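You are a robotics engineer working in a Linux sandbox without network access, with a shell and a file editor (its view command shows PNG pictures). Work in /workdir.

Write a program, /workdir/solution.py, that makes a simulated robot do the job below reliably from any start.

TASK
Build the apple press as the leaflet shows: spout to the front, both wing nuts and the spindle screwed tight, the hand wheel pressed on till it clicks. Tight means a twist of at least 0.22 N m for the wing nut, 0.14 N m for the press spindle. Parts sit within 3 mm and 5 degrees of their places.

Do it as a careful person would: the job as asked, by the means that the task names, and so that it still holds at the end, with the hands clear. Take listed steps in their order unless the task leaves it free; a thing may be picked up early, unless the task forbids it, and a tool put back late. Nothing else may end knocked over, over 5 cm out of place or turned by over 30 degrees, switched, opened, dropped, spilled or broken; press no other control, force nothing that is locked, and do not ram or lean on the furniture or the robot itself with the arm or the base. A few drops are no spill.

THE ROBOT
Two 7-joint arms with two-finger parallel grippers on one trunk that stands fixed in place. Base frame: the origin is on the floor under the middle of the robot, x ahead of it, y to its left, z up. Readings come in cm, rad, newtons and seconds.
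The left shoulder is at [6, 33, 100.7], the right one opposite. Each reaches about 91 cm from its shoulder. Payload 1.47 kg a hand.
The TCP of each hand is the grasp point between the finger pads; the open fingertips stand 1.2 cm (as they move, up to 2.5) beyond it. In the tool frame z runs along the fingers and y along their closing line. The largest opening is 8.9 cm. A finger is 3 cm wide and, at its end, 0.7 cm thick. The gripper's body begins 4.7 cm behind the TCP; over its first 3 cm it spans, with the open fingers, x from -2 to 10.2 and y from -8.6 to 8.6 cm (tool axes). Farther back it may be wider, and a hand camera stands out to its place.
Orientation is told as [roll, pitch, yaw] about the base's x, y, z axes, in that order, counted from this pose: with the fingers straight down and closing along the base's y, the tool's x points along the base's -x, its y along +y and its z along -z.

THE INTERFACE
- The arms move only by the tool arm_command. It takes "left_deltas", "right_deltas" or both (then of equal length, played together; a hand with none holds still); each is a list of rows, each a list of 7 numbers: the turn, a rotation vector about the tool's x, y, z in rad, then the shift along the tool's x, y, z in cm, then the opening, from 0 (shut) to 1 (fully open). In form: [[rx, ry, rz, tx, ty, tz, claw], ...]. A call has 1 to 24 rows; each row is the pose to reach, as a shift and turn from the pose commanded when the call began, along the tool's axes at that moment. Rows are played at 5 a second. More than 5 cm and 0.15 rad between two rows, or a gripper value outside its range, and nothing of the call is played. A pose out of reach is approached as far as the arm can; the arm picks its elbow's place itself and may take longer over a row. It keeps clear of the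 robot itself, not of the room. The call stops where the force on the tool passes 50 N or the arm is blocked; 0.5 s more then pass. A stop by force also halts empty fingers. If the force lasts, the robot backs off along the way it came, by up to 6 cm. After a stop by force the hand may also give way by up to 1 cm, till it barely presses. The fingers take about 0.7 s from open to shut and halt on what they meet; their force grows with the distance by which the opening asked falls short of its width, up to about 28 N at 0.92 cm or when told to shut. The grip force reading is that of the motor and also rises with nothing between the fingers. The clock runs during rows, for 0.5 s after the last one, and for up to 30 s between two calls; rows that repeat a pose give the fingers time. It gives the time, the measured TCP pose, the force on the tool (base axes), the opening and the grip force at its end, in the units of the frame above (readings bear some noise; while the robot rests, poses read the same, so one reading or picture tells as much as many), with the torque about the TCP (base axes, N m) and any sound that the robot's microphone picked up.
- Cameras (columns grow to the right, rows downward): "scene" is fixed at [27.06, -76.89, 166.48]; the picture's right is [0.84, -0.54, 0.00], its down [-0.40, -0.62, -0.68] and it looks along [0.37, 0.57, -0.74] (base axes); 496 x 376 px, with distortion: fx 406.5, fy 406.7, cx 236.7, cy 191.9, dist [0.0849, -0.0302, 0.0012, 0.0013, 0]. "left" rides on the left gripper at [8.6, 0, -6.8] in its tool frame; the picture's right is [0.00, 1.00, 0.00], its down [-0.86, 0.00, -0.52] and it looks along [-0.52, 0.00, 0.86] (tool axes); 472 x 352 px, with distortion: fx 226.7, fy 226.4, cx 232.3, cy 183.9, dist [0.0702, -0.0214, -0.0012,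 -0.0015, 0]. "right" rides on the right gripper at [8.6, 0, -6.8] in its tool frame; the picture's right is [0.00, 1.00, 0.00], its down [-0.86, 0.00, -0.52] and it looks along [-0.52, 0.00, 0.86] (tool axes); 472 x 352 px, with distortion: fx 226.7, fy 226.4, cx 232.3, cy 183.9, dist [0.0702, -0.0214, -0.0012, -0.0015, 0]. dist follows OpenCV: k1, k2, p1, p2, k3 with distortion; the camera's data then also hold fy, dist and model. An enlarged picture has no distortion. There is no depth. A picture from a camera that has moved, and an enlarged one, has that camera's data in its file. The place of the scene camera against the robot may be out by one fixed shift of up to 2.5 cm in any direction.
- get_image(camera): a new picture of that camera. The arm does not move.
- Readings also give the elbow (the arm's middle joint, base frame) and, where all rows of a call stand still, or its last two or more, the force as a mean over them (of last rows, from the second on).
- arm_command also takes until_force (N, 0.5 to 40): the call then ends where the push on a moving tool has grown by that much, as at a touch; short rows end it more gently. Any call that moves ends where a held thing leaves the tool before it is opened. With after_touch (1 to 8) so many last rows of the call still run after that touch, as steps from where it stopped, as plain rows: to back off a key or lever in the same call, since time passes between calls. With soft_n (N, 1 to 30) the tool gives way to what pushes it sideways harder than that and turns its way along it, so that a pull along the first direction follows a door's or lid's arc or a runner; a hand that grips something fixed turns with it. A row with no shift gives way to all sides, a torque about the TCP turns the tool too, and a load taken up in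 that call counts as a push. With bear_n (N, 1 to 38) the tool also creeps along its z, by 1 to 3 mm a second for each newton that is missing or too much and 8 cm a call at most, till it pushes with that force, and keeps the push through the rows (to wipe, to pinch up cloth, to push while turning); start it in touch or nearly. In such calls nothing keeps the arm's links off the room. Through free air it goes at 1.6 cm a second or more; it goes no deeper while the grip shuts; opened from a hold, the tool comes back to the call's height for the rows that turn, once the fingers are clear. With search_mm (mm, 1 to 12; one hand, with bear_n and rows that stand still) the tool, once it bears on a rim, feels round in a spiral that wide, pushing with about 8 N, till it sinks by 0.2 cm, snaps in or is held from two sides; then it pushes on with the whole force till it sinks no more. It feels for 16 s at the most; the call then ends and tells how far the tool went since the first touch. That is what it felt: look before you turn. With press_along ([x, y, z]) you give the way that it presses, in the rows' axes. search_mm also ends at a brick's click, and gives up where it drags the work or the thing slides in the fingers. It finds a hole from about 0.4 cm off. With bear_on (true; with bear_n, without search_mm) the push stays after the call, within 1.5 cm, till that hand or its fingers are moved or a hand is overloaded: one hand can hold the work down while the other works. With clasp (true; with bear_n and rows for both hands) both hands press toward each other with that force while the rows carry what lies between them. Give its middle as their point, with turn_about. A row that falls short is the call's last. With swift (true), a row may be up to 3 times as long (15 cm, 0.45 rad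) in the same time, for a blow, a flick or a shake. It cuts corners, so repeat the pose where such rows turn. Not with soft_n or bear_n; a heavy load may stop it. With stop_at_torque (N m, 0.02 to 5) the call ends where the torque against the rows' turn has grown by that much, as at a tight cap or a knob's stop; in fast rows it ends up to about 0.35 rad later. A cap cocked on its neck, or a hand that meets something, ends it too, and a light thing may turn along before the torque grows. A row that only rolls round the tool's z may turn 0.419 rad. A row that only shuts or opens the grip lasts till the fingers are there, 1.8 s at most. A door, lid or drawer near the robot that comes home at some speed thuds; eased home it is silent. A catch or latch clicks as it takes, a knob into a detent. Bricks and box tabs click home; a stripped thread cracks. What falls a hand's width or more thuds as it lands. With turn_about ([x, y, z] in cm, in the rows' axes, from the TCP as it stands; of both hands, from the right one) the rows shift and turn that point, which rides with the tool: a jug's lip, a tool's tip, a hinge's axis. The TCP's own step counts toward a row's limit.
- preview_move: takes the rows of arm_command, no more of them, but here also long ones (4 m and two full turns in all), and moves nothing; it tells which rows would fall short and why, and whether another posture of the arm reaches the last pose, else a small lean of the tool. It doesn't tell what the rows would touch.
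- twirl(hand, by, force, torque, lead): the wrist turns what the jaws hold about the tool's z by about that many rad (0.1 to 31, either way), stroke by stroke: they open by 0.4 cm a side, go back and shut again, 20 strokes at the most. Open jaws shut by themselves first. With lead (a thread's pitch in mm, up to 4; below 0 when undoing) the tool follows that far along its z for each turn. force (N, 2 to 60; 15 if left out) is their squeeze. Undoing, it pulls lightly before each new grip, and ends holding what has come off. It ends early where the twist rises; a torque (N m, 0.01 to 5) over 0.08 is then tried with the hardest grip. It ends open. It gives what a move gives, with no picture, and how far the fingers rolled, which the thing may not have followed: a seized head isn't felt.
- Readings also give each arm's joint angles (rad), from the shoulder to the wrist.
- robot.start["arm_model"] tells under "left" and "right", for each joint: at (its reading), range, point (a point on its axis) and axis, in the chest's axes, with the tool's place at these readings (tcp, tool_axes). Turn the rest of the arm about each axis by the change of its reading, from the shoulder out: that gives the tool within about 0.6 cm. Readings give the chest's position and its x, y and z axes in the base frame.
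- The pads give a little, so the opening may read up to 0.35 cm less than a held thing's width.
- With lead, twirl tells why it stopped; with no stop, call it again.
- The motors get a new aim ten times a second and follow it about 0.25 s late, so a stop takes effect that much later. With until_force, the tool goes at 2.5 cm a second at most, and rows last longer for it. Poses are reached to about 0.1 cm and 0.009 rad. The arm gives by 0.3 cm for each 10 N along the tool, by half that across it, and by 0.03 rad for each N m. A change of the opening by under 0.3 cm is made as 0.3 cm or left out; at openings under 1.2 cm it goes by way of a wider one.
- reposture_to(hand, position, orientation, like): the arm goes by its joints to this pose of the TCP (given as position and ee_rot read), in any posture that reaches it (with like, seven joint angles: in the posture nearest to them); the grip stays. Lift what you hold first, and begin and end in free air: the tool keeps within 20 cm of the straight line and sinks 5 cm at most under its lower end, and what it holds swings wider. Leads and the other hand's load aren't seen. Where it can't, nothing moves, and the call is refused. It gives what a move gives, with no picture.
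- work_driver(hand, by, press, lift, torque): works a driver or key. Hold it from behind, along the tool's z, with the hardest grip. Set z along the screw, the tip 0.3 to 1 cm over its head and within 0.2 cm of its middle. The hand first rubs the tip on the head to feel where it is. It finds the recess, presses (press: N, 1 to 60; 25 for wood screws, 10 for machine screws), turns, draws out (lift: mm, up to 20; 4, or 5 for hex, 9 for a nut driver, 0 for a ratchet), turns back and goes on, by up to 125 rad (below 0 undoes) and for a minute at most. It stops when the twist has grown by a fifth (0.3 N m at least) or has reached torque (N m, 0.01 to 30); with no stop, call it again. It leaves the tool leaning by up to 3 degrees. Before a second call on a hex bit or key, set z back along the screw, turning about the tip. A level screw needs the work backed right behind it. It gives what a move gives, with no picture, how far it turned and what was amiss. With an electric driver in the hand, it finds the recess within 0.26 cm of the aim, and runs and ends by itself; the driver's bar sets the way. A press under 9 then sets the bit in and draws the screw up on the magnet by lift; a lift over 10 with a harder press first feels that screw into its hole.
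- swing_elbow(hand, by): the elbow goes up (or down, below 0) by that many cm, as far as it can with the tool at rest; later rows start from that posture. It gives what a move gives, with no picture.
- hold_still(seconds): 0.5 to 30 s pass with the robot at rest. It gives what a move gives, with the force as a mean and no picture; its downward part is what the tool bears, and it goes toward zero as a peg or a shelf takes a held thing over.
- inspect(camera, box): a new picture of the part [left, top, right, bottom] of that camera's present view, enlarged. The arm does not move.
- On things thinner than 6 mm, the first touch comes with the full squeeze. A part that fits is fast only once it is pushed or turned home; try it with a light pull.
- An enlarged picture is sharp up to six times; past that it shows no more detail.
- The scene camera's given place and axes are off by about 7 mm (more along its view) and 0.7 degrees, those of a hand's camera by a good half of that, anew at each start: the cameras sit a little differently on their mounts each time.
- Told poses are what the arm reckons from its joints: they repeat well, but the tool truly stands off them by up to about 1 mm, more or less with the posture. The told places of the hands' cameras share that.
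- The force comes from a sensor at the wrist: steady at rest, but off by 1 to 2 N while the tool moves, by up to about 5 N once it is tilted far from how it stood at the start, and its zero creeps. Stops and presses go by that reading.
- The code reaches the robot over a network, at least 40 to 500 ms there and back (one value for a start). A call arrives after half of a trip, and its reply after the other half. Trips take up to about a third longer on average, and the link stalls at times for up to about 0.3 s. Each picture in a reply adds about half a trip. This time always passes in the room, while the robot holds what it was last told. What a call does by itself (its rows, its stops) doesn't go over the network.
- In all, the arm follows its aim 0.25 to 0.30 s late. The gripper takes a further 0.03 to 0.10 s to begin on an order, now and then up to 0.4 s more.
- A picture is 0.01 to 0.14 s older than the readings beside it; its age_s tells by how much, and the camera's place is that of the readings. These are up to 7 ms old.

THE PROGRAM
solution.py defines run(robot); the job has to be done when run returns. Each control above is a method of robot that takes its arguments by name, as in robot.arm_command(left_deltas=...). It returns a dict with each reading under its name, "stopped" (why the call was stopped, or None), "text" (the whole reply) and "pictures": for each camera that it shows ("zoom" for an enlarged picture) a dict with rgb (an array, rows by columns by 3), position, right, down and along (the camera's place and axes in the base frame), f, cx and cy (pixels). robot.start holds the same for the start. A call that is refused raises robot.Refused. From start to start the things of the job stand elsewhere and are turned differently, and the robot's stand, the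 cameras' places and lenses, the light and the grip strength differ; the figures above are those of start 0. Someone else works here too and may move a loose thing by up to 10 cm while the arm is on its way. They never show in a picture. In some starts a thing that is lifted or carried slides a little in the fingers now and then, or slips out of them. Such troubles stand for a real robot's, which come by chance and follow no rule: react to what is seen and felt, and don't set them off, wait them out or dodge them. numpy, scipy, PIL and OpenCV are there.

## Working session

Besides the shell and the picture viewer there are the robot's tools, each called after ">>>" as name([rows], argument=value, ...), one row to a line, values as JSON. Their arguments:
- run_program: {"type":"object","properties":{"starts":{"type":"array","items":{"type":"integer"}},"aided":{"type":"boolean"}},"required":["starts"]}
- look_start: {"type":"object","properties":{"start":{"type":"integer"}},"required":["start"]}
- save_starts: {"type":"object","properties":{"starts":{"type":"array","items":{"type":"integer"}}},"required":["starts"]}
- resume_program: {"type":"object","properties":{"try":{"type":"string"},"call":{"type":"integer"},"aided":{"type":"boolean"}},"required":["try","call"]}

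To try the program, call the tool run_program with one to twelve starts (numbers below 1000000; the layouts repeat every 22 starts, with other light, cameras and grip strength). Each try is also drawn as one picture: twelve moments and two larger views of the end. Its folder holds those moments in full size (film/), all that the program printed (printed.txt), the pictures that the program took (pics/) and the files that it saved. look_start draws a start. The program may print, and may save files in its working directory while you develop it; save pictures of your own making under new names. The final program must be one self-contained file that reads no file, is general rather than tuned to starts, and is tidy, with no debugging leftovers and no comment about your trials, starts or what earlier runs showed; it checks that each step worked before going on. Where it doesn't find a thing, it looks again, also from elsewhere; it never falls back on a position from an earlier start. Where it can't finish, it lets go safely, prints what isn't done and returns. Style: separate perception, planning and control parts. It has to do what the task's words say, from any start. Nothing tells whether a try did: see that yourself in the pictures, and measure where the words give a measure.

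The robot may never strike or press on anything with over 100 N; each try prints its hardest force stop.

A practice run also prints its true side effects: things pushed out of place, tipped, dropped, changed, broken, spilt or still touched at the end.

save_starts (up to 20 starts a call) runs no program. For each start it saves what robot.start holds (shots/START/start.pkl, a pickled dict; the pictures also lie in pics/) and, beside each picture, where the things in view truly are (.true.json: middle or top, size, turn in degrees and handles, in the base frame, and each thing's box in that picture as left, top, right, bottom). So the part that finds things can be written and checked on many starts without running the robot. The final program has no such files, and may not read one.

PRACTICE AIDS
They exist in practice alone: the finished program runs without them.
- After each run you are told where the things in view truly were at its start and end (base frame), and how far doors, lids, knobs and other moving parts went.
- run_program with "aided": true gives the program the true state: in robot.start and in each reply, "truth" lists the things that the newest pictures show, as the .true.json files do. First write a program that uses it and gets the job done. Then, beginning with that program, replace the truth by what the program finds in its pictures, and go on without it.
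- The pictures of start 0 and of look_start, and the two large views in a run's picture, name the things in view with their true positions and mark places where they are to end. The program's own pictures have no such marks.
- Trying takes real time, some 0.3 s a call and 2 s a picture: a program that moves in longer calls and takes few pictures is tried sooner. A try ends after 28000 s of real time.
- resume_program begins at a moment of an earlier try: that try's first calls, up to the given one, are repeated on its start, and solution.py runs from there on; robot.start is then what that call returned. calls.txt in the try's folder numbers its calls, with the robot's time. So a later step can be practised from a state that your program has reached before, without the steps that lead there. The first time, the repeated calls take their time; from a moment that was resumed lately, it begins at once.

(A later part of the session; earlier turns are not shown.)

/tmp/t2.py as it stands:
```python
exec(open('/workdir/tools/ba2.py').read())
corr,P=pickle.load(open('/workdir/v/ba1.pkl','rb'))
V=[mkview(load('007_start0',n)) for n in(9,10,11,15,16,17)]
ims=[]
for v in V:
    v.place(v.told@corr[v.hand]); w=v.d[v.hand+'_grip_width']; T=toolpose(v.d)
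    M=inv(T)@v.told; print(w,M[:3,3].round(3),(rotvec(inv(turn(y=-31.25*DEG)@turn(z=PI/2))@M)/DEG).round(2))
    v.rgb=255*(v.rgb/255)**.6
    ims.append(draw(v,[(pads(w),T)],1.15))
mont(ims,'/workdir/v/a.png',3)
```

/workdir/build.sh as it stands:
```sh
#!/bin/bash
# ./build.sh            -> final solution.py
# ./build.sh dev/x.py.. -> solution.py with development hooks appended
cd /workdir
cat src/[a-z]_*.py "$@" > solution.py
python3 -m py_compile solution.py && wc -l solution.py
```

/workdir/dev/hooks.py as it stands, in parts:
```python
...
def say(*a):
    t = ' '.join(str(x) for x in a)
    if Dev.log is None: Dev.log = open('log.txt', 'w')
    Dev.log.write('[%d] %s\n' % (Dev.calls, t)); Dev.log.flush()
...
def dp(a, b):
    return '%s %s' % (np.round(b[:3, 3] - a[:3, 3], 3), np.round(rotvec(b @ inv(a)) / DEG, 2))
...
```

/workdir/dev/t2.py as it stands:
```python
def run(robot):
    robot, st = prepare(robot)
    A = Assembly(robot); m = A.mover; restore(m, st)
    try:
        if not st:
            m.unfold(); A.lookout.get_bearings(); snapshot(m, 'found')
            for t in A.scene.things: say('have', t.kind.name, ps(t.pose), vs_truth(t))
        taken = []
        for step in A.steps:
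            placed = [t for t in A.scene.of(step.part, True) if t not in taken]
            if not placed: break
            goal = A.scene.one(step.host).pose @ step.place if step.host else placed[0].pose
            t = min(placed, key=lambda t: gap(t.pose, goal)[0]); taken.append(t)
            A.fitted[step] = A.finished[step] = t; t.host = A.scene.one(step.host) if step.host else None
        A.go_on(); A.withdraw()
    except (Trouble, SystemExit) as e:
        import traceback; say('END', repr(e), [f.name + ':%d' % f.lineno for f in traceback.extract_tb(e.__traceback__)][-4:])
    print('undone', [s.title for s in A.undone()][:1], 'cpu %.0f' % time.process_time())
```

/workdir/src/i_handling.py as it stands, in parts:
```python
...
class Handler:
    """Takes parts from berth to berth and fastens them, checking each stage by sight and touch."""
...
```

```bash
cd /workdir && cat > dev/verify.py <<'E'
_tighten = Handler.tighten
def tighten(self, thing, seat, thread):
    _tighten(self, thing, seat, thread)
    before = thing.pose
    _tighten(self, thing, seat, replace(thread, torque=0.22 if thing.kind.name == 'nut' else 0.14))
    say('VERIFY', thing.kind.name, 'turned by', dp(before, thing.pose))
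Handler.tighten = tighten
E
./build.sh dev/hooks.py dev/verify.py dev/t2.py && python3 -c "import solution" && df -h /workdir | tail -1 && du -sh runs
```

```text
2807 solution.py
/dev/vda        252G  3.4G   78G   5% /
2.0G	runs
```

>>> run_program(starts=[23,24,28,22], aided=true)

```text
start 23: the program ran to its end; ended at 2128 s after 708 calls; force stops 0; side effects: none; picture: runs/037_start23/film.png
truly, at the start (base frame, cm): apple press base middle [70.2, -14.6, 82.9], turned -85.0 degrees; juice pan middle [79.8, 10.2, 75.2], turned -93.0 degrees; basket disc middle [80.9, -37.3, 75.6], turned -90.0 degrees; basket stave middle [53.1, 19.1, 78.3], turned -86.0 degrees; basket stave middle [53.4, 14.5, 78.3], turned -86.0 degrees; basket stave middle [53.7, 10.0, 78.3], turned -86.0 degrees; basket stave middle [54.0, 5.4, 78.3], turned -86.0 degrees; basket stave middle [59.5, 19.5, 78.3], turned -86.0 degrees; basket stave middle [59.8, 15.0, 78.3], turned -86.0 degrees; basket stave middle [60.1, 10.4, 78.3], turned -86.0 degrees; basket stave middle [60.4, 5.8, 78.3], turned -86.0 degrees; basket hoop middle [85.3, -56.8, 74.8], turned -99.0 degrees; pressing plate middle [69.7, 30.7, 77.1], turned -158.0 degrees; cross beam middle [55.7, -15.0, 75.6], turned -92.0 degrees; brass spacer middle [65.3, -35.0, 76.0], turned -145.0 degrees; brass spacer middle [86.8, -23.5, 76.0], turned 39.0 degrees
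truly, at the end (base frame, cm): apple press base middle [66.1, -16.7, 82.9], turned -83.0 degrees; juice pan middle [64.5, -16.9, 76.5], turned -83.0 degrees; basket disc middle [66.0, -16.8, 77.3], turned -85.0 degrees; basket stave middle [70.8, -16.4, 80.0], turned -85.0 degrees; basket stave middle [69.1, -13.1, 80.0], turned 140.0 degrees; basket stave middle [62.2, -13.6, 80.0], turned -130.0 degrees; basket stave middle [62.8, -20.5, 80.0], turned -40.0 degrees; basket stave middle [65.5, -11.9, 80.0], turned 5.0 degrees; basket stave middle [61.1, -17.2, 80.0], turned -85.0 degrees; basket stave middle [69.7, -20.0, 80.0], turned -130.0 degrees; basket stave middle [66.4, -21.7, 80.0], turned -175.0 degrees; basket hoop middle [66.1, -16.7, 83.2], turned -84.0 degrees; pressing plate middle [66.1, -16.7, 82.0], turned 163.0 degrees; cross beam middle [66.2, -16.7, 89.1], turned -83.0 degrees; brass spacer middle [67.4, -27.4, 85.5], turned 43.0 degrees; wing nut middle [64.8, -5.9, 91.1], turned 76.0 degrees
undone [] cpu 155

start 24: the program ran to its end; ended at 2249 s after 743 calls; force stops 0; side effects: none; picture: runs/037_start24/film.png
truly, at the start (base frame, cm): apple press base middle [71.1, -10.1, 82.9], turned -81.0 degrees; juice pan middle [75.6, 19.5, 75.2], turned -103.0 degrees; basket disc middle [80.2, -32.6, 75.6], turned -88.0 degrees; basket stave middle [53.3, 28.4, 78.3], turned -86.0 degrees; basket stave middle [53.6, 23.8, 78.3], turned -86.0 degrees; basket stave middle [53.9, 19.2, 78.3], turned -86.0 degrees; basket stave middle [54.2, 14.7, 78.3], turned -86.0 degrees; basket stave middle [59.6, 28.9, 78.3], turned -86.0 degrees; basket stave middle [60.0, 24.3, 78.3], turned -86.0 degrees; basket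 stave middle [60.3, 19.7, 78.3], turned -86.0 degrees; basket stave middle [60.6, 15.1, 78.3], turned -86.0 degrees; basket hoop middle [83.7, -53.4, 74.8], turned 161.0 degrees; pressing plate middle [75.5, 38.5, 77.1], turned 138.0 degrees; cross beam middle [54.4, -8.0, 75.6], turned -96.0 degrees; brass spacer middle [52.5, -33.6, 76.0], turned 62.0 degrees; brass spacer middle [69.2, -33.9, 76.0], turned 6.0 degrees
truly, at the end (base frame, cm): apple press base middle [64.0, -10.5, 82.9], turned -79.0 degrees; juice pan middle [62.5, -10.8, 76.5], turned -79.0 degrees; basket disc middle [64.1, -10.5, 77.3], turned -79.0 degrees; basket stave middle [69.0, -9.5, 80.0], turned 101.0 degrees; basket stave middle [68.2, -13.2, 80.0], turned -124.0 degrees; basket stave middle [61.4, -14.6, 80.0], turned -34.0 degrees; basket stave middle [66.8, -6.4, 80.0], turned 146.0 degrees; basket stave middle [59.3, -11.5, 80.0], turned -79.0 degrees; basket stave middle [60.0, -7.8, 80.0], turned -124.0 degrees; basket stave middle [65.1, -15.4, 80.0], turned -168.0 degrees; basket stave middle [63.2, -5.7, 80.0], turned -169.0 degrees; basket hoop middle [64.1, -10.5, 83.2], turned -79.0 degrees; pressing plate middle [63.9, -10.5, 82.0], turned 103.0 degrees; cross beam middle [64.0, -10.5, 89.1], turned -79.0 degrees; brass spacer middle [66.0, -21.1, 85.5], turned 103.0 degrees; brass spacer middle [61.9, 0.1, 85.5], turned 27.0 degrees
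first wing nut: the nut is not tight
undone [] cpu 180

start 28: the program ran to its end; ended at 2336 s after 721 calls; force stops 0; side effects: none; picture: runs/037_start28/film.png
truly, at the start (base frame, cm): apple press base middle [72.2, -9.6, 82.9], turned -86.0 degrees; juice pan middle [76.9, 14.5, 75.2], turned -90.0 degrees; basket disc middle [83.0, -32.2, 75.6], turned -93.0 degrees; basket stave middle [54.9, 26.9, 78.3], turned -81.0 degrees; basket stave middle [55.6, 22.3, 78.3], turned -81.0 degrees; basket stave middle [56.3, 17.8, 78.3], turned -81.0 degrees; basket stave middle [57.0, 13.2, 78.3], turned -81.0 degrees; basket stave middle [61.2, 27.9, 78.3], turned -81.0 degrees; basket stave middle [61.9, 23.3, 78.3], turned -81.0 degrees; basket stave middle [62.6, 18.8, 78.3], turned -81.0 degrees; basket stave middle [63.4, 14.2, 78.3], turned -81.0 degrees; basket hoop middle [84.0, -51.3, 74.8], turned 9.0 degrees; pressing plate middle [74.7, 32.1, 77.1], turned -7.0 degrees; cross beam middle [56.2, -10.2, 75.6], turned -89.0 degrees; brass spacer middle [51.2, -23.2, 76.0], turned -159.0 degrees; brass spacer middle [86.6, -22.7, 76.0], turned -73.0 degrees
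truly, at the end (base frame, cm): apple press base middle [66.0, -12.4, 82.9], turned -80.0 degrees; juice pan middle [64.4, -12.6, 76.5], turned -79.0 degrees; basket disc middle [66.1, -12.4, 77.3], turned -79.0 degrees; basket stave middle [70.1, -15.1, 80.0], turned -124.0 degrees; basket stave middle [62.0, -9.6, 80.0], turned -124.0 degrees; basket stave middle [68.8, -8.3, 80.0], turned 146.0 degrees; basket stave middle [67.0, -17.2, 80.0], turned -169.0 degrees; basket stave middle [70.9, -11.4, 80.0], turned 101.0 degrees; basket stave middle [61.2, -13.4, 80.0], turned -79.0 degrees; basket stave middle [63.4, -16.4, 80.0], turned 146.0 degrees; basket stave middle [65.1, -7.6, 80.0], turned -169.0 degrees; basket hoop middle [66.1, -12.4, 83.2], turned 102.0 degrees; pressing plate middle [66.1, -12.4, 82.0], turned -41.0 degrees; cross beam middle [66.1, -12.4, 89.1], turned -79.0 degrees; brass spacer middle [64.1, -1.8, 85.5], turned -144.0 degrees; brass spacer middle [68.0, -23.0, 85.5], turned -76.0 degrees
undone [] cpu 146

start 22: the program ran to its end; ended at 2357 s after 753 calls; force stops 0; side effects: none; picture: runs/037_start22/film.png
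truly, at the start (base frame, cm): apple press base middle [72.4, -10.9, 82.9], turned 94.0 degrees; juice pan middle [80.3, 15.4, 75.2], turned -83.0 degrees; basket disc middle [79.8, -34.1, 75.6], turned -89.0 degrees; basket stave middle [52.5, 25.3, 78.3], turned -88.0 degrees; basket stave middle [52.6, 20.7, 78.3], turned -88.0 degrees; basket stave middle [52.8, 16.1, 78.3], turned -88.0 degrees; basket stave middle [52.9, 11.5, 78.3], turned -88.0 degrees; basket stave middle [58.9, 25.5, 78.3], turned -88.0 degrees; basket stave middle [59.0, 20.9, 78.3], turned -88.0 degrees; basket stave middle [59.2, 16.3, 78.3], turned -88.0 degrees; basket stave middle [59.3, 11.7, 78.3], turned -88.0 degrees; basket hoop middle [85.1, -52.9, 74.8], turned 51.0 degrees; pressing plate middle [70.4, 37.3, 77.1], turned 35.0 degrees; cross beam middle [57.4, -6.3, 75.6], turned 87.0 degrees; brass spacer middle [67.6, -33.7, 76.0], turned -13.0 degrees; brass spacer middle [86.0, -14.4, 76.0], turned 73.0 degrees
truly, at the end (base frame, cm): apple press base middle [65.9, -13.4, 82.9], turned 108.0 degrees; juice pan middle [67.5, -12.9, 76.5], turned 107.0 degrees; basket disc middle [66.0, -13.3, 77.3], turned -73.0 degrees; basket stave middle [61.7, -11.0, 80.0], turned -117.0 degrees; basket stave middle [68.3, -9.0, 80.0], turned 152.0 degrees; basket stave middle [63.7, -17.6, 80.0], turned 152.0 degrees; basket stave middle [70.4, -15.5, 80.0], turned -118.0 degrees; basket stave middle [70.7, -11.8, 80.0], turned 108.0 degrees; basket stave middle [61.4, -14.7, 80.0], turned 107.0 degrees; basket stave middle [64.6, -8.6, 80.0], turned -163.0 degrees; basket stave middle [67.5, -17.9, 80.0], turned -163.0 degrees; basket hoop middle [66.0, -13.4, 83.2], turned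 108.0 degrees; pressing plate middle [65.9, -13.4, 82.0], turned -7.0 degrees; cross beam middle [66.0, -13.4, 89.1], turned 107.0 degrees; brass spacer middle [69.3, -23.7, 85.5], turned -10.0 degrees; brass spacer middle [62.7, -3.1, 85.5], turned 118.0 degrees
undone [] cpu 167
```

```bash
cd /workdir; ./sm 037; for s in 22 23 24 28; do echo == $s; W=170 ./lg 037_start$s | grep "VERIFY\|stop_at_torque\|TROUBLE\|crack"; done
```

```text
== 037_start22
nudges 2 seeks 0 tight 2 snap 1
[749] compare pan [0.05 -0.07] y-0.3 true [0.01 -0.08]; disc [0.03 -0.07] y-1.1 true [0.06 -0.13]; hoop [-0.07 -0.02] y0.4 true [-0.03 -0.1]; plate [-0.05 -0.] y-0.0 true [0. 0.]
== 037_start23
nudges 4 seeks 1 tight 3 snap 1
[705] compare pan [-0.02 -0.11] y-0.0 true [0. -0.01]; disc [0.04 -0.18] y-1.6 true [0.09 -0.11]; hoop [-0.07 -0.05] y-0.5 true [0. 0.]; plate [0.02 0.03] y0.0 true [0. 0.]
== 037_start24
nudges 1 seeks 0 tight 2 snap 1
[740] compare pan [-0.02 0.11] y0.6 true [0.01 0.07]; disc [0. 0.17] y1.1 true [0.02 0.1]; hoop [-0.01 0.07] y0.0 true [0.02 0.1]; plate [-0.13 -0.06] y-0.0 true [-0.02 -0.1]
== 037_start28
nudges 1 seeks 0 tight 3 snap 1
[719] compare pan [-0.06 -0.03] y0.3 true [-0.11 -0.01]; disc [0. 0.12] y1.7 true [0.02 0.1]; hoop [0. 0.08] y1.3 true [0.02 0.1]; plate [0.01 0.13] y0.0 true [0.02 0.1]
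== 22
[586] {'stop_at_torque': 0.33} -> stopped in row 11 (right hand): the torque grew by the amount asked; the commanded pose is now the measured one
[595] {'stop_at_torque': 0.24} -> stopped in row 11 (right hand): the torque grew by the amount asked; the commanded pose is now the measured one
[598] VERIFY nut turned by [0.016 -0.008 0.] [0. 0. -1.41]
[657] {'stop_at_torque': 0.35000000000000003} -> stopped in row 13 (right hand): the torque grew by the amount asked; the commanded pose is now the measured one
[666] {'stop_at_torque': 0.22} -> stopped in row 11 (right hand): the torque grew by the amount asked; the commanded pose is now the measured one
[669] VERIFY nut turned by [-0.003 0.003 0.] [0. 0. -1.56]
[711] {'stop_at_torque': 0.21} -> stopped in row 5 (right hand): the torque grew by the amount asked; the commanded pose is now the measured one
[719] {'stop_at_torque': 0.14} -> stopped in row 2 (right hand): the torque grew by the amount asked; the commanded pose is now the measured one
[722] VERIFY spindle turned by [0.007 0.006 0.] [0. 0. -0.96]
== 23
[539] {'stop_at_torque': 0.33} -> stopped in row 13 (right hand): the torque grew by the amount asked; the commanded pose is now the measured one
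[548] {'stop_at_torque': 0.32} -> stopped in row 11 (right hand): the torque grew by the amount asked; the commanded pose is now the measured one
[551] VERIFY nut turned by [-0.006 -0.004 0.] [0. 0. -1.83]
[595] {'stop_at_torque': 0.33} -> stopped in row 17 (right hand): the torque grew by the amount asked; the commanded pose is now the measured one
[604] {'stop_at_torque': 0.23} -> stopped in row 11 (right hand): the torque grew by the amount asked; the commanded pose is now the measured one
[607] VERIFY nut turned by [0.018 0.005 0.] [0. 0. -1.37]
[649] {'stop_at_torque': 0.22} -> stopped in row 4 (right hand): the torque grew by the amount asked; the commanded pose is now the measured one
[658] {'stop_at_torque': 0.14} -> stopped in row 2 (right hand): the torque grew by the amount asked; the commanded pose is now the measured one
[661] VERIFY spindle turned by [0.02 -0.013 0.] [0. 0. 148.73]
== 24
[553] TROUBLE Trouble('the nut is not tight') ['work_on:2763', 'work_on:2571', 'tighten:2785', 'tighten:2425']
[571] {'stop_at_torque': 0.36} -> stopped in row 13 (right hand): the torque grew by the amount asked; the commanded pose is now the measured one
[579] {'stop_at_torque': 0.25} -> stopped in row 11 (right hand): the torque grew by the amount asked; the commanded pose is now the measured one
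[582] VERIFY nut turned by [-0.004 -0.075 0.] [0. 0. -1.58]
[642] {'stop_at_torque': 0.34} -> stopped in row 17 (right hand): the torque grew by the amount asked; the commanded pose is now the measured one
[651] {'stop_at_torque': 0.23} -> stopped in row 11 (right hand): the torque grew by the amount asked; the commanded pose is now the measured one
[654] VERIFY nut turned by [-0.052 -0.085 0.] [0. 0. -1.27]
[700] {'stop_at_torque': 0.21} -> stopped in row 4 (right hand): the torque grew by the amount asked; the commanded pose is now the measured one
[709] {'stop_at_torque': 0.14} -> stopped in row 2 (right hand): the torque grew by the amount asked; the commanded pose is now the measured one
[712] VERIFY spindle turned by [0.021 -0.02 0.] [0. 0. -0.5]
== 28
[555] {'stop_at_torque': 0.33} -> stopped in row 17 (right hand): the torque grew by the amount asked; the commanded pose is now the measured one
[563] {'stop_at_torque': 0.22} -> stopped in row 11 (right hand): the torque grew by the amount asked; the commanded pose is now the measured one
[566] VERIFY nut turned by [-0.028 -0.068 0.] [0. 0. -1.64]
[605] {'stop_at_torque': 0.34} -> stopped in row 15 (right hand): the torque grew by the amount asked; the commanded pose is now the measured one
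[614] {'stop_at_torque': 0.22} -> stopped in row 11 (right hand): the torque grew by the amount asked; the commanded pose is now the measured one
[617] VERIFY nut turned by [0.004 0.009 0.] [0. 0. -1.4]
[680] {'stop_at_torque': 0.21} -> stopped in row 4 (right hand): the torque grew by the amount asked; the commanded pose is now the measured one
[689] {'stop_at_torque': 0.15000000000000002} -> stopped in row 2 (right hand): the torque grew by the amount asked; the commanded pose is now the measured one
[692] VERIFY spindle turned by [0.001 0.016 0.] [-0. 0. -2.06]
```

View /workdir/runs/037_start22/film.png

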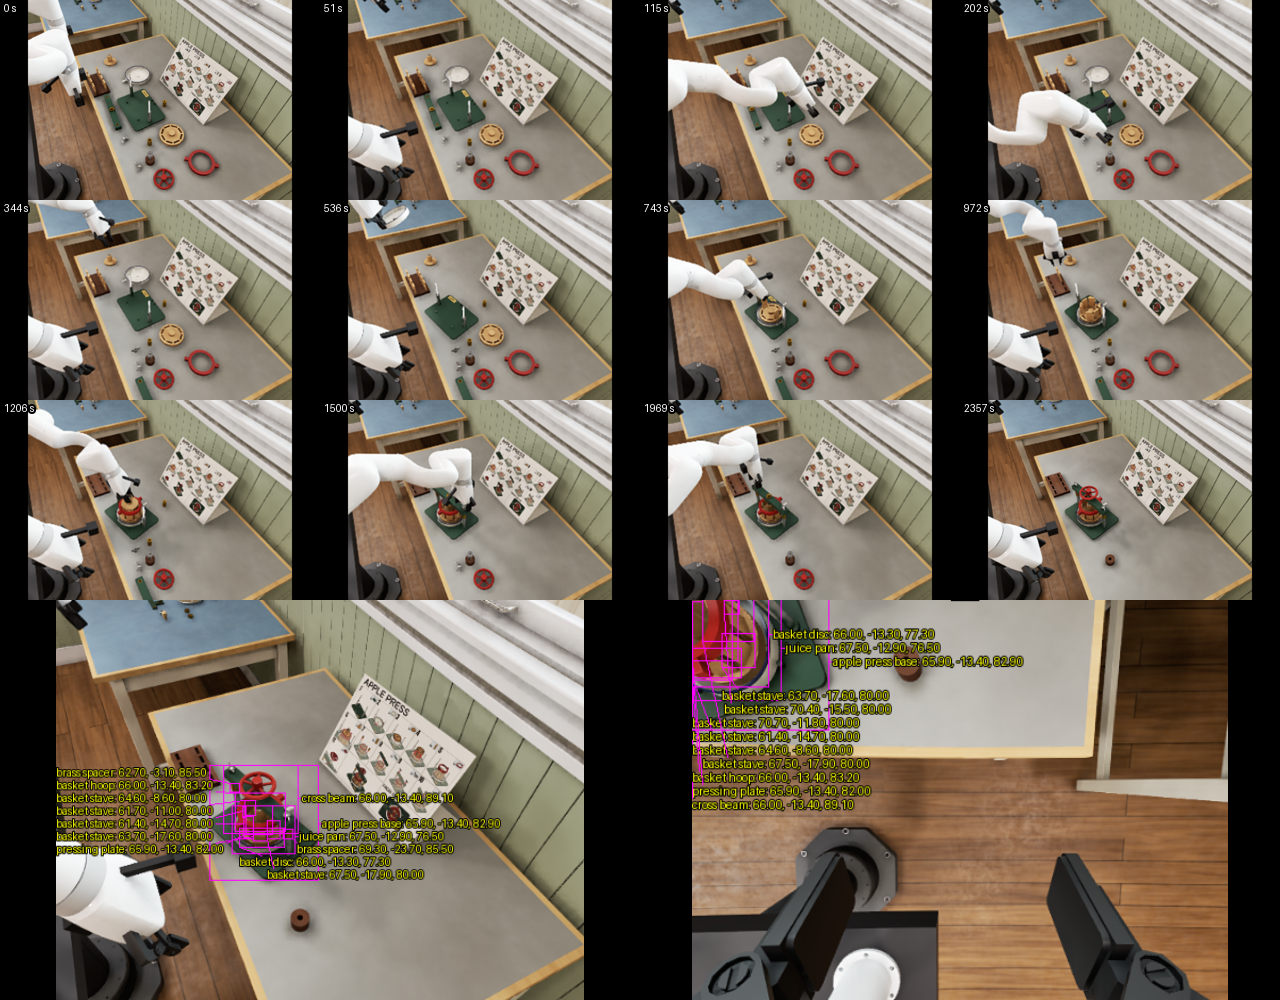

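```bash
cd /workdir && W=200 ./lg 037_start24 525 582; grep "^\[54[5-9]\]\|^\[55[0-2]\]" runs/037_start24/full.txt | cut -c1-220; W=200 ./lg 037_start22 | grep "twirl"
```

```text
[527] refit nut sup 0.84 n277 [-0.019 0.024 0.] [0. 0. 0.09] 
[527] fit_part misfit [-0.019 0.024 -0.] [-0. 0. 0.09]
[530] refit nut sup 0.90 n290 [-0.001 -0.013 0.077] [0. 0. 0.46] 
[533] twirl {'hand': 'left', 'by': 12.566370614359172, 'lead': 1.25, 'torque': 0.08, 'force': 28.0} -> fingers rolled: 12.566 | strokes: 5
[535] refit nut sup 0.86 n273 [-0.076 -0.01 -0.108] [0. 0. -0.48] 
[537] twirl {'hand': 'left', 'by': 12.566370614359172, 'lead': 1.25, 'torque': 0.08, 'force': 28.0} -> fingers rolled: 12.566 | strokes: 5
[539] refit nut sup 0.84 n280 [0.002 -0.009 -0.258] [0. 0. 0.02] 
[541] twirl {'hand': 'left', 'by': 12.566370614359172, 'lead': 1.25, 'torque': 0.08, 'force': 28.0} -> fingers rolled: 5.044 | strokes: 3 | stopped: the grip shut on nothing
[543] refit nut sup 0.78 n293 [0.084 -0.07 -0.24] [0. 0. -86.41] 
[546] refit nut sup 0.82 n298 [-0.09 0.065 0.16] [0. 0. -0.38] 
[553] refit nut sup 0.80 n300 [0.014 -0.001 0.026] [0. 0. -57.01] 
[553] TROUBLE Trouble('the nut is not tight') ['work_on:2763', 'work_on:2571', 'tighten:2785', 'tighten:2425']
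[553] ===== first wing nut cpu 143
[555] refit nut sup 0.83 n284 [0.002 0.005 -0.034] [0. 0. -0.1] 
[558] twirl {'hand': 'left', 'by': 12.566370614359172, 'lead': 1.25, 'torque': 0.08, 'force': 28.0} -> fingers rolled: 5.742 | strokes: 3 | stopped: the grip shut on nothing
[560] refit nut sup 0.78 n236 [0.062 0.085 0.196] [0. 0. -68.07] 
[567] refit nut sup 0.90 n269 [-0.024 -0.079 -0.049] [0. 0. -0.27] 
[571] {'stop_at_torque': 0.36} -> stopped in row 13 (right hand): the torque grew by the amount asked; the commanded pose is now the measured one
[574] refit nut sup 0.87 n292 [0.004 0.075 0.105] [0. 0. -8.7] 
[576] refit nut sup 0.90 n297 [0. -0. 0.008] [0. 0. -0.07] 
[579] {'stop_at_torque': 0.25} -> stopped in row 11 (right hand): the torque grew by the amount asked; the commanded pose is now the measured one
[582] refit nut sup 0.88 n269 [-0.004 -0.075 -0.056] [0. 0. -1.51] 
[582] VERIFY nut turned by [-0.004 -0.075 0.] [0. 0. -1.58]
[582] SNAPSHOT first_wing_nut
[582] ===== second wing nut cpu 145
[582] routable nut c4.8 right w4.5 t0>58 [58.58 -28.75 74.92] y-173.5 t90.0 -> [68. -29.86 74.49] y180.0 t32.0 None
[545] t1461.9 l arm_ n4 [-0.016  0.011 -0.063 -0.009  0.001  1.059  0.473] -> [61.94, -0.01, 97.92] [-0.002, 0.0, 2.527] w4.23 F[0.7, 0.6, 1.2] T[-0.1, 0.09, 0.0] g0.1
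[547] t1463.7 l arm_ n3 [-0.    -0.     0.007 -0.111 -0.001 -0.16   0.473] -> [61.83, 0.04, 98.02] [-0.002, 0.0, 2.519] w4.23 F[1.6, 0.5, 0.8] T[-0.08, 0.22, 0.0] g0.1
[548] t1467.8 l arm_ n17 [ 0.    -0.     0.    -0.    -0.     5.     0.473] -> [61.86, 0.06, 93.08] [-0.002, 0.0, 2.519] w4.23 F[0.7, 0.8, 0.8] T[-0.13, 0.1, 0.0] g0.1
[549] t1469.4 l arm_ n3 [0. 0. 0. 0. 0. 0. 0.] -> [61.88, 0.09, 93.09] [0.0, 0.0, 2.519] w1.8 F[1.3, 1.6, 0.9] T[-0.14, 0.08, 0.01] g27.6
[550] t1474.9 l arm_ n24 [0. 0. 1. 0. 0. 0. 0.] -> [61.95, 0.12, 93.09] [0.002, 0.0, 1.52] w1.8 F[3.4, 1.3, 1.3] T[-0.14, 0.15, 0.03] g27.4
[551] t1476.6 l arm_ n3 [0.    0.    0.    0.    0.    0.    0.473] -> [61.87, 0.07, 93.07] [0.002, 0.0, 1.52] w4.21 F[0.7, 0.9, 1.2] T[-0.15, 0.08, 0.0] g0.0
[552] t1479.3 l arm_ n10 [ 0.     0.    -0.     0.     0.01  -5.     0.473] -> [61.81, 0.06, 98.04] [0.002, 0.0, 1.52] w4.21 F[1.2, 1.0, 0.9] T[-0.15, 0.16, 0.0] g0.1
[568] twirl {'hand': 'right', 'by': 12.566370614359172, 'lead': 1.25, 'torque': 0.08, 'force': 28.0} -> fingers rolled: 12.566 | strokes: 5
[572] twirl {'hand': 'right', 'by': 12.566370614359172, 'lead': 1.25, 'torque': 0.08, 'force': 28.0} -> fingers rolled: 12.566 | strokes: 5
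[576] twirl {'hand': 'right', 'by': 12.566370614359172, 'lead': 1.25, 'torque': 0.08, 'force': 28.0} -> fingers rolled: 11.659 | strokes: 5 | stopped: the grip shut on nothing
[640] twirl {'hand': 'right', 'by': 12.566370614359172, 'lead': 1.25, 'torque': 0.08, 'force': 28.0} -> fingers rolled: 12.566 | strokes: 6
[644] twirl {'hand': 'right', 'by': 12.566370614359172, 'lead': 1.25, 'torque': 0.08, 'force': 28.0} -> fingers rolled: 12.566 | strokes: 6
[648] twirl {'hand': 'right', 'by': 12.566370614359172, 'lead': 1.25, 'torque': 0.08, 'force': 28.0} -> fingers rolled: 12.165 | strokes: 7 | stopped: the twist at the wrist rose to the torque asked f
[693] twirl {'hand': 'right', 'by': 12.566370614359172, 'lead': 1.75, 'torque': 0.08, 'force': 28.0} -> fingers rolled: 12.566 | strokes: 6
[697] twirl {'hand': 'right', 'by': 12.566370614359172, 'lead': 1.75, 'torque': 0.08, 'force': 28.0} -> fingers rolled: 12.566 | strokes: 6
[701] twirl {'hand': 'right', 'by': 12.566370614359172, 'lead': 1.75, 'torque': 0.08, 'force': 28.0} -> fingers rolled: 11.327 | strokes: 6 | stopped: the twist at the wrist rose to the torque asked f
```

```bash
cd /workdir && grep -h "twirl" runs/037_start2[348]/log.txt | sed 's/{.*}//' | cut -c1-110 | grep -v "12.566 | strokes: .$"; grep "^\[67[7-9]\]\|^\[68[0-2]\]" runs/037_start28/full.txt | cut -c1-220; sed -n '678,684p' runs/037_start28/calls.txt | cut -c1-150
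cat > solution.py <<'E'
def run(robot):
    def show(tag, r):
        print(tag, r['right_ee_rot'][2], r['right_ft_torque'][2], r['right_grip_width'], r['stopped'])
    show('start', robot.start)
    show('still', robot.hold_still(seconds=1.0))
    for k in range(14):
        show('fwd', robot.arm_command(right_deltas=[[0, 0, 0.01, 0, 0, 0, 0], [0, 0, 0.02, 0, 0, 0, 0], [0, 0, 0.02, 0, 0, 0, 0]]))
    show('still', robot.hold_still(seconds=3.0))
    for k in range(10):
        show('back', robot.arm_command(right_deltas=[[0, 0, -0.01, 0, 0, 0, 0], [0, 0, -0.02, 0, 0, 0, 0], [0, 0, -0.02, 0, 0, 0, 0]]))
E
```

```text
[530] twirl  -> fingers rolled: 12.165 | strokes: 7 | stopped: the twist at the wrist rose to the torque asked
[586] twirl  -> fingers rolled: 12.409 | strokes: 7 | stopped: the twist at the wrist rose to the torque asked
[640] twirl  -> fingers rolled: 11.746 | strokes: 6 | stopped: the twist at the wrist rose to the torque asked
[541] twirl  -> fingers rolled: 5.044 | strokes: 3 | stopped: the grip shut on nothing
[558] twirl  -> fingers rolled: 5.742 | strokes: 3 | stopped: the grip shut on nothing
[633] twirl  -> fingers rolled: 12.409 | strokes: 7 | stopped: the twist at the wrist rose to the torque asked
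[691] twirl  -> fingers rolled: 11.746 | strokes: 6 | stopped: the twist at the wrist rose to the torque asked
[546] twirl  -> fingers rolled: 12.06 | strokes: 7 | stopped: the twist at the wrist rose to the torque asked 
[596] twirl  -> fingers rolled: 12.392 | strokes: 7 | stopped: the twist at the wrist rose to the torque asked
[672] twirl  -> fingers rolled: 11.711 | strokes: 6 | stopped: the twist at the wrist rose to the torque asked
[678] t2228.8 r arm_ n17 [ 0.    -0.     0.     0.003 -0.011  4.989  0.574] -> [66.09, -12.49, 93.54] [0.002, 0.0, -2.558] w5.08 F[0.0, 0.6, 0.5] T[-0.07, 0.0, 0.01] g0.1
[679] t2230.7 r arm_ n3 [0. 0. 0. 0. 0. 0. 0.] -> [66.08, -12.47, 93.56] [0.0, 0.0, -2.558] w2.81 F[-0.5, 1.2, 0.6] T[-0.06, 0.02, 0.01] g27.9
[680] t2232.6 r arm_ n24 [0. 0. 1. 0. 0. 0. 0.] -> [66.08, -12.47, 93.56] [0.0, 0.0, -2.677] w2.81 F[0.0, 0.9, 0.4] T[-0.07, 0.02, -0.2] g28.1
[681] t2234.3 r arm_ n3 [0.    0.    0.    0.    0.    0.    0.574] -> [66.08, -12.48, 93.56] [0.0, 0.002, -2.672] w5.08 F[0.2, 0.4, 0.3] T[-0.06, 0.02, 0.01] g0.1
[682] t2237.3 r arm_ n10 [-0.    -0.    -0.     0.    -0.    -5.     0.574] -> [66.04, -12.52, 98.56] [0.0, 0.002, -2.672] w5.08 F[0.2, 0.3, 0.2] T[-0.04, 0.02, 0.01] g0.1
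678 2228.8 s arm_command
679 2230.7 s arm_command
680 2232.6 s arm_command
681 2234.3 s arm_command
682 2237.3 s arm_command
683 2237.7 s inspect
684 2240.1 s arm_command
```

>>> resume_program(try="037_start28", call=680)

```text
start 28: the program ran to its end; ended at 2274 s after 26 calls; force stops 0; side effects: press spindle is still touched; picture: runs/038_start28/film.png
truly, at the start (base frame, cm): apple press base middle [72.2, -9.6, 82.9], turned -86.0 degrees; juice pan middle [76.9, 14.5, 75.2], turned -90.0 degrees; basket disc middle [83.0, -32.2, 75.6], turned -93.0 degrees; basket stave middle [54.9, 26.9, 78.3], turned -81.0 degrees; basket stave middle [55.6, 22.3, 78.3], turned -81.0 degrees; basket stave middle [56.3, 17.8, 78.3], turned -81.0 degrees; basket stave middle [57.0, 13.2, 78.3], turned -81.0 degrees; basket stave middle [61.2, 27.9, 78.3], turned -81.0 degrees; basket stave middle [61.9, 23.3, 78.3], turned -81.0 degrees; basket stave middle [62.6, 18.8, 78.3], turned -81.0 degrees; basket stave middle [63.4, 14.2, 78.3], turned -81.0 degrees; basket hoop middle [84.0, -51.3, 74.8], turned 9.0 degrees; pressing plate middle [74.7, 32.1, 77.1], turned -7.0 degrees; cross beam middle [56.2, -10.2, 75.6], turned -89.0 degrees; brass spacer middle [51.2, -23.2, 76.0], turned -159.0 degrees; brass spacer middle [86.6, -22.7, 76.0], turned -73.0 degrees
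truly, at the end (base frame, cm): apple press base middle [66.0, -12.4, 82.9], turned -80.0 degrees; juice pan middle [64.4, -12.6, 76.5], turned -79.0 degrees; basket disc middle [66.1, -12.4, 77.3], turned -79.0 degrees; basket stave middle [70.1, -15.1, 80.0], turned -124.0 degrees; basket stave middle [62.0, -9.6, 80.0], turned -124.0 degrees; basket stave middle [68.8, -8.3, 80.0], turned 146.0 degrees; basket stave middle [67.0, -17.2, 80.0], turned -169.0 degrees; basket stave middle [70.9, -11.4, 80.0], turned 101.0 degrees; basket stave middle [61.2, -13.4, 80.0], turned -79.0 degrees; basket stave middle [63.4, -16.4, 80.0], turned 146.0 degrees; basket stave middle [65.1, -7.6, 80.0], turned -169.0 degrees; basket hoop middle [66.1, -12.4, 83.2], turned 102.0 degrees; pressing plate middle [66.1, -12.4, 82.0], turned -41.0 degrees; cross beam middle [66.1, -12.4, 89.1], turned -79.0 degrees; brass spacer middle [64.1, -1.8, 85.5], turned -144.0 degrees; brass spacer middle [68.0, -23.0, 85.5], turned -76.0 degrees
start -2.678 -0.2 2.81 stopped in row 4 (right hand): the torque grew by the amount asked; the commanded pose is now the measured one
still -2.678 -0.2 2.81 None
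fwd -2.689 0.15 2.81 None
fwd -2.705 0.24 2.81 None
fwd -2.726 0.24 2.81 None
fwd -2.747 0.23 2.81 None
fwd -2.766 0.26 2.81 None
fwd -2.787 0.24 2.81 None
fwd -2.807 0.26 2.81 None
fwd -2.827 0.26 2.81 None
fwd -2.849 0.27 2.81 None
fwd -2.866 0.24 2.81 None
fwd -2.886 0.27 2.77 None
fwd -2.906 0.24 2.77 None
fwd -2.924 0.32 2.77 None
fwd -2.943 0.33 2.77 None
still -2.944 0.3 2.77 None
back -2.943 -0.19 2.77 None
back -2.922 -0.23 2.77 None
back -2.901 -0.22 2.77 None
back -2.882 -0.23 2.77 None
back -2.861 -0.23 2.77 None
back -2.842 -0.23 2.77 None
back -2.822 -0.23 2.77 None
back -2.799 -0.19 2.77 None
back -2.778 -0.19 2.77 None
back -2.761 -0.19 2.77 None
```

```bash
cd /workdir && grep -n "spindle" -A14 src/b_parts.py | sed -n 1,60p; for d in runs/034_* runs/037_* runs/031_*; do echo $d $(grep -o "g2[0-9]\.[0-9]\|g3[0-9]\.[0-9]" $d/full.txt | sed 's/g//' | sort -n | awk '{a[NR]=$1} END{print a[int(NR/2)]}'); done
cat > solution.py <<'E'
import cv2
def run(robot):
    def show(tag, r):
        print(tag, r['right_ee_rot'][2], r['right_ft_torque'][2], r['right_grip_width'], r['stopped'])
    def shot(n):
        cv2.imwrite('z%d.png' % n, robot.inspect(camera='right', box=[170, 200, 300, 330])['pictures']['zoom']['rgb'][:, :, ::-1])
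    shot(0)
    for k in range(12):
        show('fwd', robot.arm_command(right_deltas=[[0, 0, 0.02 * min(j + 1, 4), 0, 0, 0, 0] for j in range(5)]))
        if k % 4 == 3: shot(1 + k // 4)
E
```

```text
162:def spindle_kind():
163-    solids = [Solid("steel", 0, THREAD_LENGTH, 0.56, bevel=(0.2, 0)),
164-              Solid("steel", THREAD_LENGTH, COLLAR_TOP, outline=polygon(1.4, 12), at=turn(z=PI / 12)),
165-              Solid("steel", COLLAR_TOP, PIN_TOP, 0.49, bevel=(0, 0.12))]
166-    around = np.pad(polygon(1.0, 16), ((0, 0), (0, 1)))
167-    ridges = [edge_rows(0.6 * around + UP * z, np.cross(UP, around), around, around, True) for z in np.arange(0.2, 5.1, 0.3)]
168-    sites = [Site(shift(z=COLLAR_TOP - 0.8), 2.7, (0.9, 0.5), offsets=(0, 0.5, -0.5, -0.9)),
169-             Site(shift(z=COLLAR_TOP + 0.75), 0.98, (0.5,), 1.5, offsets=(0, 1.2)),
170-             Site(shift(z=THREAD_LENGTH - 1.7), 1.16, (0.5,), 2.0, offsets=(0, -0.9))]
171-    stances = [(on_side(0.55, 8.5 * DEG), 2 * PI)]
172:    return Kind("spindle", Shape(solids, 0.15, ridges), "steel", stances, turns(12), sites, spins=spins(30, 5))
173-
174-
175-def wheel_kind():
176-    solids = [Solid("red", 0, 1.0, 4.57, 3.77, bevel=(0.23, 0.23)), Solid("red", 0, HUB_TOP, 1.3, bevel=(0, 0.23))]
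177-    solids += [Solid("red", 1.2, 3.9, 0.3, at=spin @ shift(z=0.55) @ turn(y=PI / 2)) for spin in turns(5)]
178-    sites = [Site(shift(z=1.8) @ turn(z=k * 14.4 * DEG), 2.6, (0.7, 0.4), askew=45 * DEG) for k in range(5)]
179-    return Kind("wheel", Shape(solids, 0.25), "red", [(EYE, 0)], turns(5), sites, spins=spins(72, 4))
180-
181-
182-def rack_slots(rack):
183-    return [rack @ shift(4.6 * (i - 1.5), y, 0.6) for i in range(4) for y in (-3.2, 3.2)]
184-
185-
186-KINDS = {kind.name: kind for kind in (
--
191:    spacer_kind(), spindle_kind(), nut_kind())}
192-
193-FULL_OPENING = 8.88
194-CAMERA_MOUNT = shift(8.63, 0, -6.8) @ turn(y=-31.25 * DEG) @ turn(z=PI / 2)
195-
196-
197-def fingertip(opening):
198-    """How far the fingertips stand beyond the TCP; the linkage carries them forward as it shuts."""
199-    return np.sqrt(5.5 ** 2 - (opening / 2 - 0.893) ** 2) - 2.97
200-
201-
202-@functools.lru_cache(None)
203-def finger_outline(opening):
204-    """The two fingers as the hand's camera sees them, in the tool frame."""
205-    tip, solids = fingertip(opening) - 0.04, []
runs/034_start10 27.8
runs/034_start11 27.8
runs/034_start8 27.9
runs/034_start9 27.8
runs/037_start22 27.8
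runs/037_start23 27.9
runs/037_start24 27.9
runs/037_start28 27.9
runs/031_start4 27.9
runs/031_start5 27.8
runs/031_start6 27.8
runs/031_start7 27.8
```

>>> resume_program(try="037_start28", call=680)

```text
start 28: the program ran to its end; ended at 2258 s after 16 calls; force stops 0; side effects: press spindle is still touched; picture: runs/039_start28/film.png
truly, at the start (base frame, cm): apple press base middle [72.2, -9.6, 82.9], turned -86.0 degrees; juice pan middle [76.9, 14.5, 75.2], turned -90.0 degrees; basket disc middle [83.0, -32.2, 75.6], turned -93.0 degrees; basket stave middle [54.9, 26.9, 78.3], turned -81.0 degrees; basket stave middle [55.6, 22.3, 78.3], turned -81.0 degrees; basket stave middle [56.3, 17.8, 78.3], turned -81.0 degrees; basket stave middle [57.0, 13.2, 78.3], turned -81.0 degrees; basket stave middle [61.2, 27.9, 78.3], turned -81.0 degrees; basket stave middle [61.9, 23.3, 78.3], turned -81.0 degrees; basket stave middle [62.6, 18.8, 78.3], turned -81.0 degrees; basket stave middle [63.4, 14.2, 78.3], turned -81.0 degrees; basket hoop middle [84.0, -51.3, 74.8], turned 9.0 degrees; pressing plate middle [74.7, 32.1, 77.1], turned -7.0 degrees; cross beam middle [56.2, -10.2, 75.6], turned -89.0 degrees; brass spacer middle [51.2, -23.2, 76.0], turned -159.0 degrees; brass spacer middle [86.6, -22.7, 76.0], turned -73.0 degrees
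truly, at the end (base frame, cm): apple press base middle [66.0, -12.4, 82.9], turned -80.0 degrees; juice pan middle [64.4, -12.6, 76.5], turned -79.0 degrees; basket disc middle [66.1, -12.4, 77.3], turned -79.0 degrees; basket stave middle [70.1, -15.1, 80.0], turned -124.0 degrees; basket stave middle [62.0, -9.6, 80.0], turned -124.0 degrees; basket stave middle [68.8, -8.3, 80.0], turned 146.0 degrees; basket stave middle [67.0, -17.2, 80.0], turned -169.0 degrees; basket stave middle [70.9, -11.4, 80.0], turned 101.0 degrees; basket stave middle [61.2, -13.4, 80.0], turned -79.0 degrees; basket stave middle [63.4, -16.4, 80.0], turned 146.0 degrees; basket stave middle [65.1, -7.6, 80.0], turned -169.0 degrees; basket hoop middle [66.1, -12.4, 83.2], turned 102.0 degrees; pressing plate middle [66.1, -12.4, 82.0], turned -41.0 degrees; cross beam middle [66.1, -12.4, 89.1], turned -79.0 degrees; brass spacer middle [64.1, -1.8, 85.5], turned -144.0 degrees; brass spacer middle [68.0, -23.0, 85.5], turned -76.0 degrees
fwd -2.742 0.25 2.81 None
fwd -2.824 0.25 2.81 None
fwd -2.902 0.28 2.77 None
fwd -2.981 0.37 2.77 None
fwd -3.058 0.39 2.81 None
fwd -3.14 0.33 2.81 None
fwd 3.061 0.25 2.77 None
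fwd 2.984 0.41 2.77 None
fwd 2.903 0.39 2.81 None
fwd 2.822 0.33 2.81 None
fwd 2.74 0.29 2.77 None
fwd 2.663 0.42 2.77 None
```

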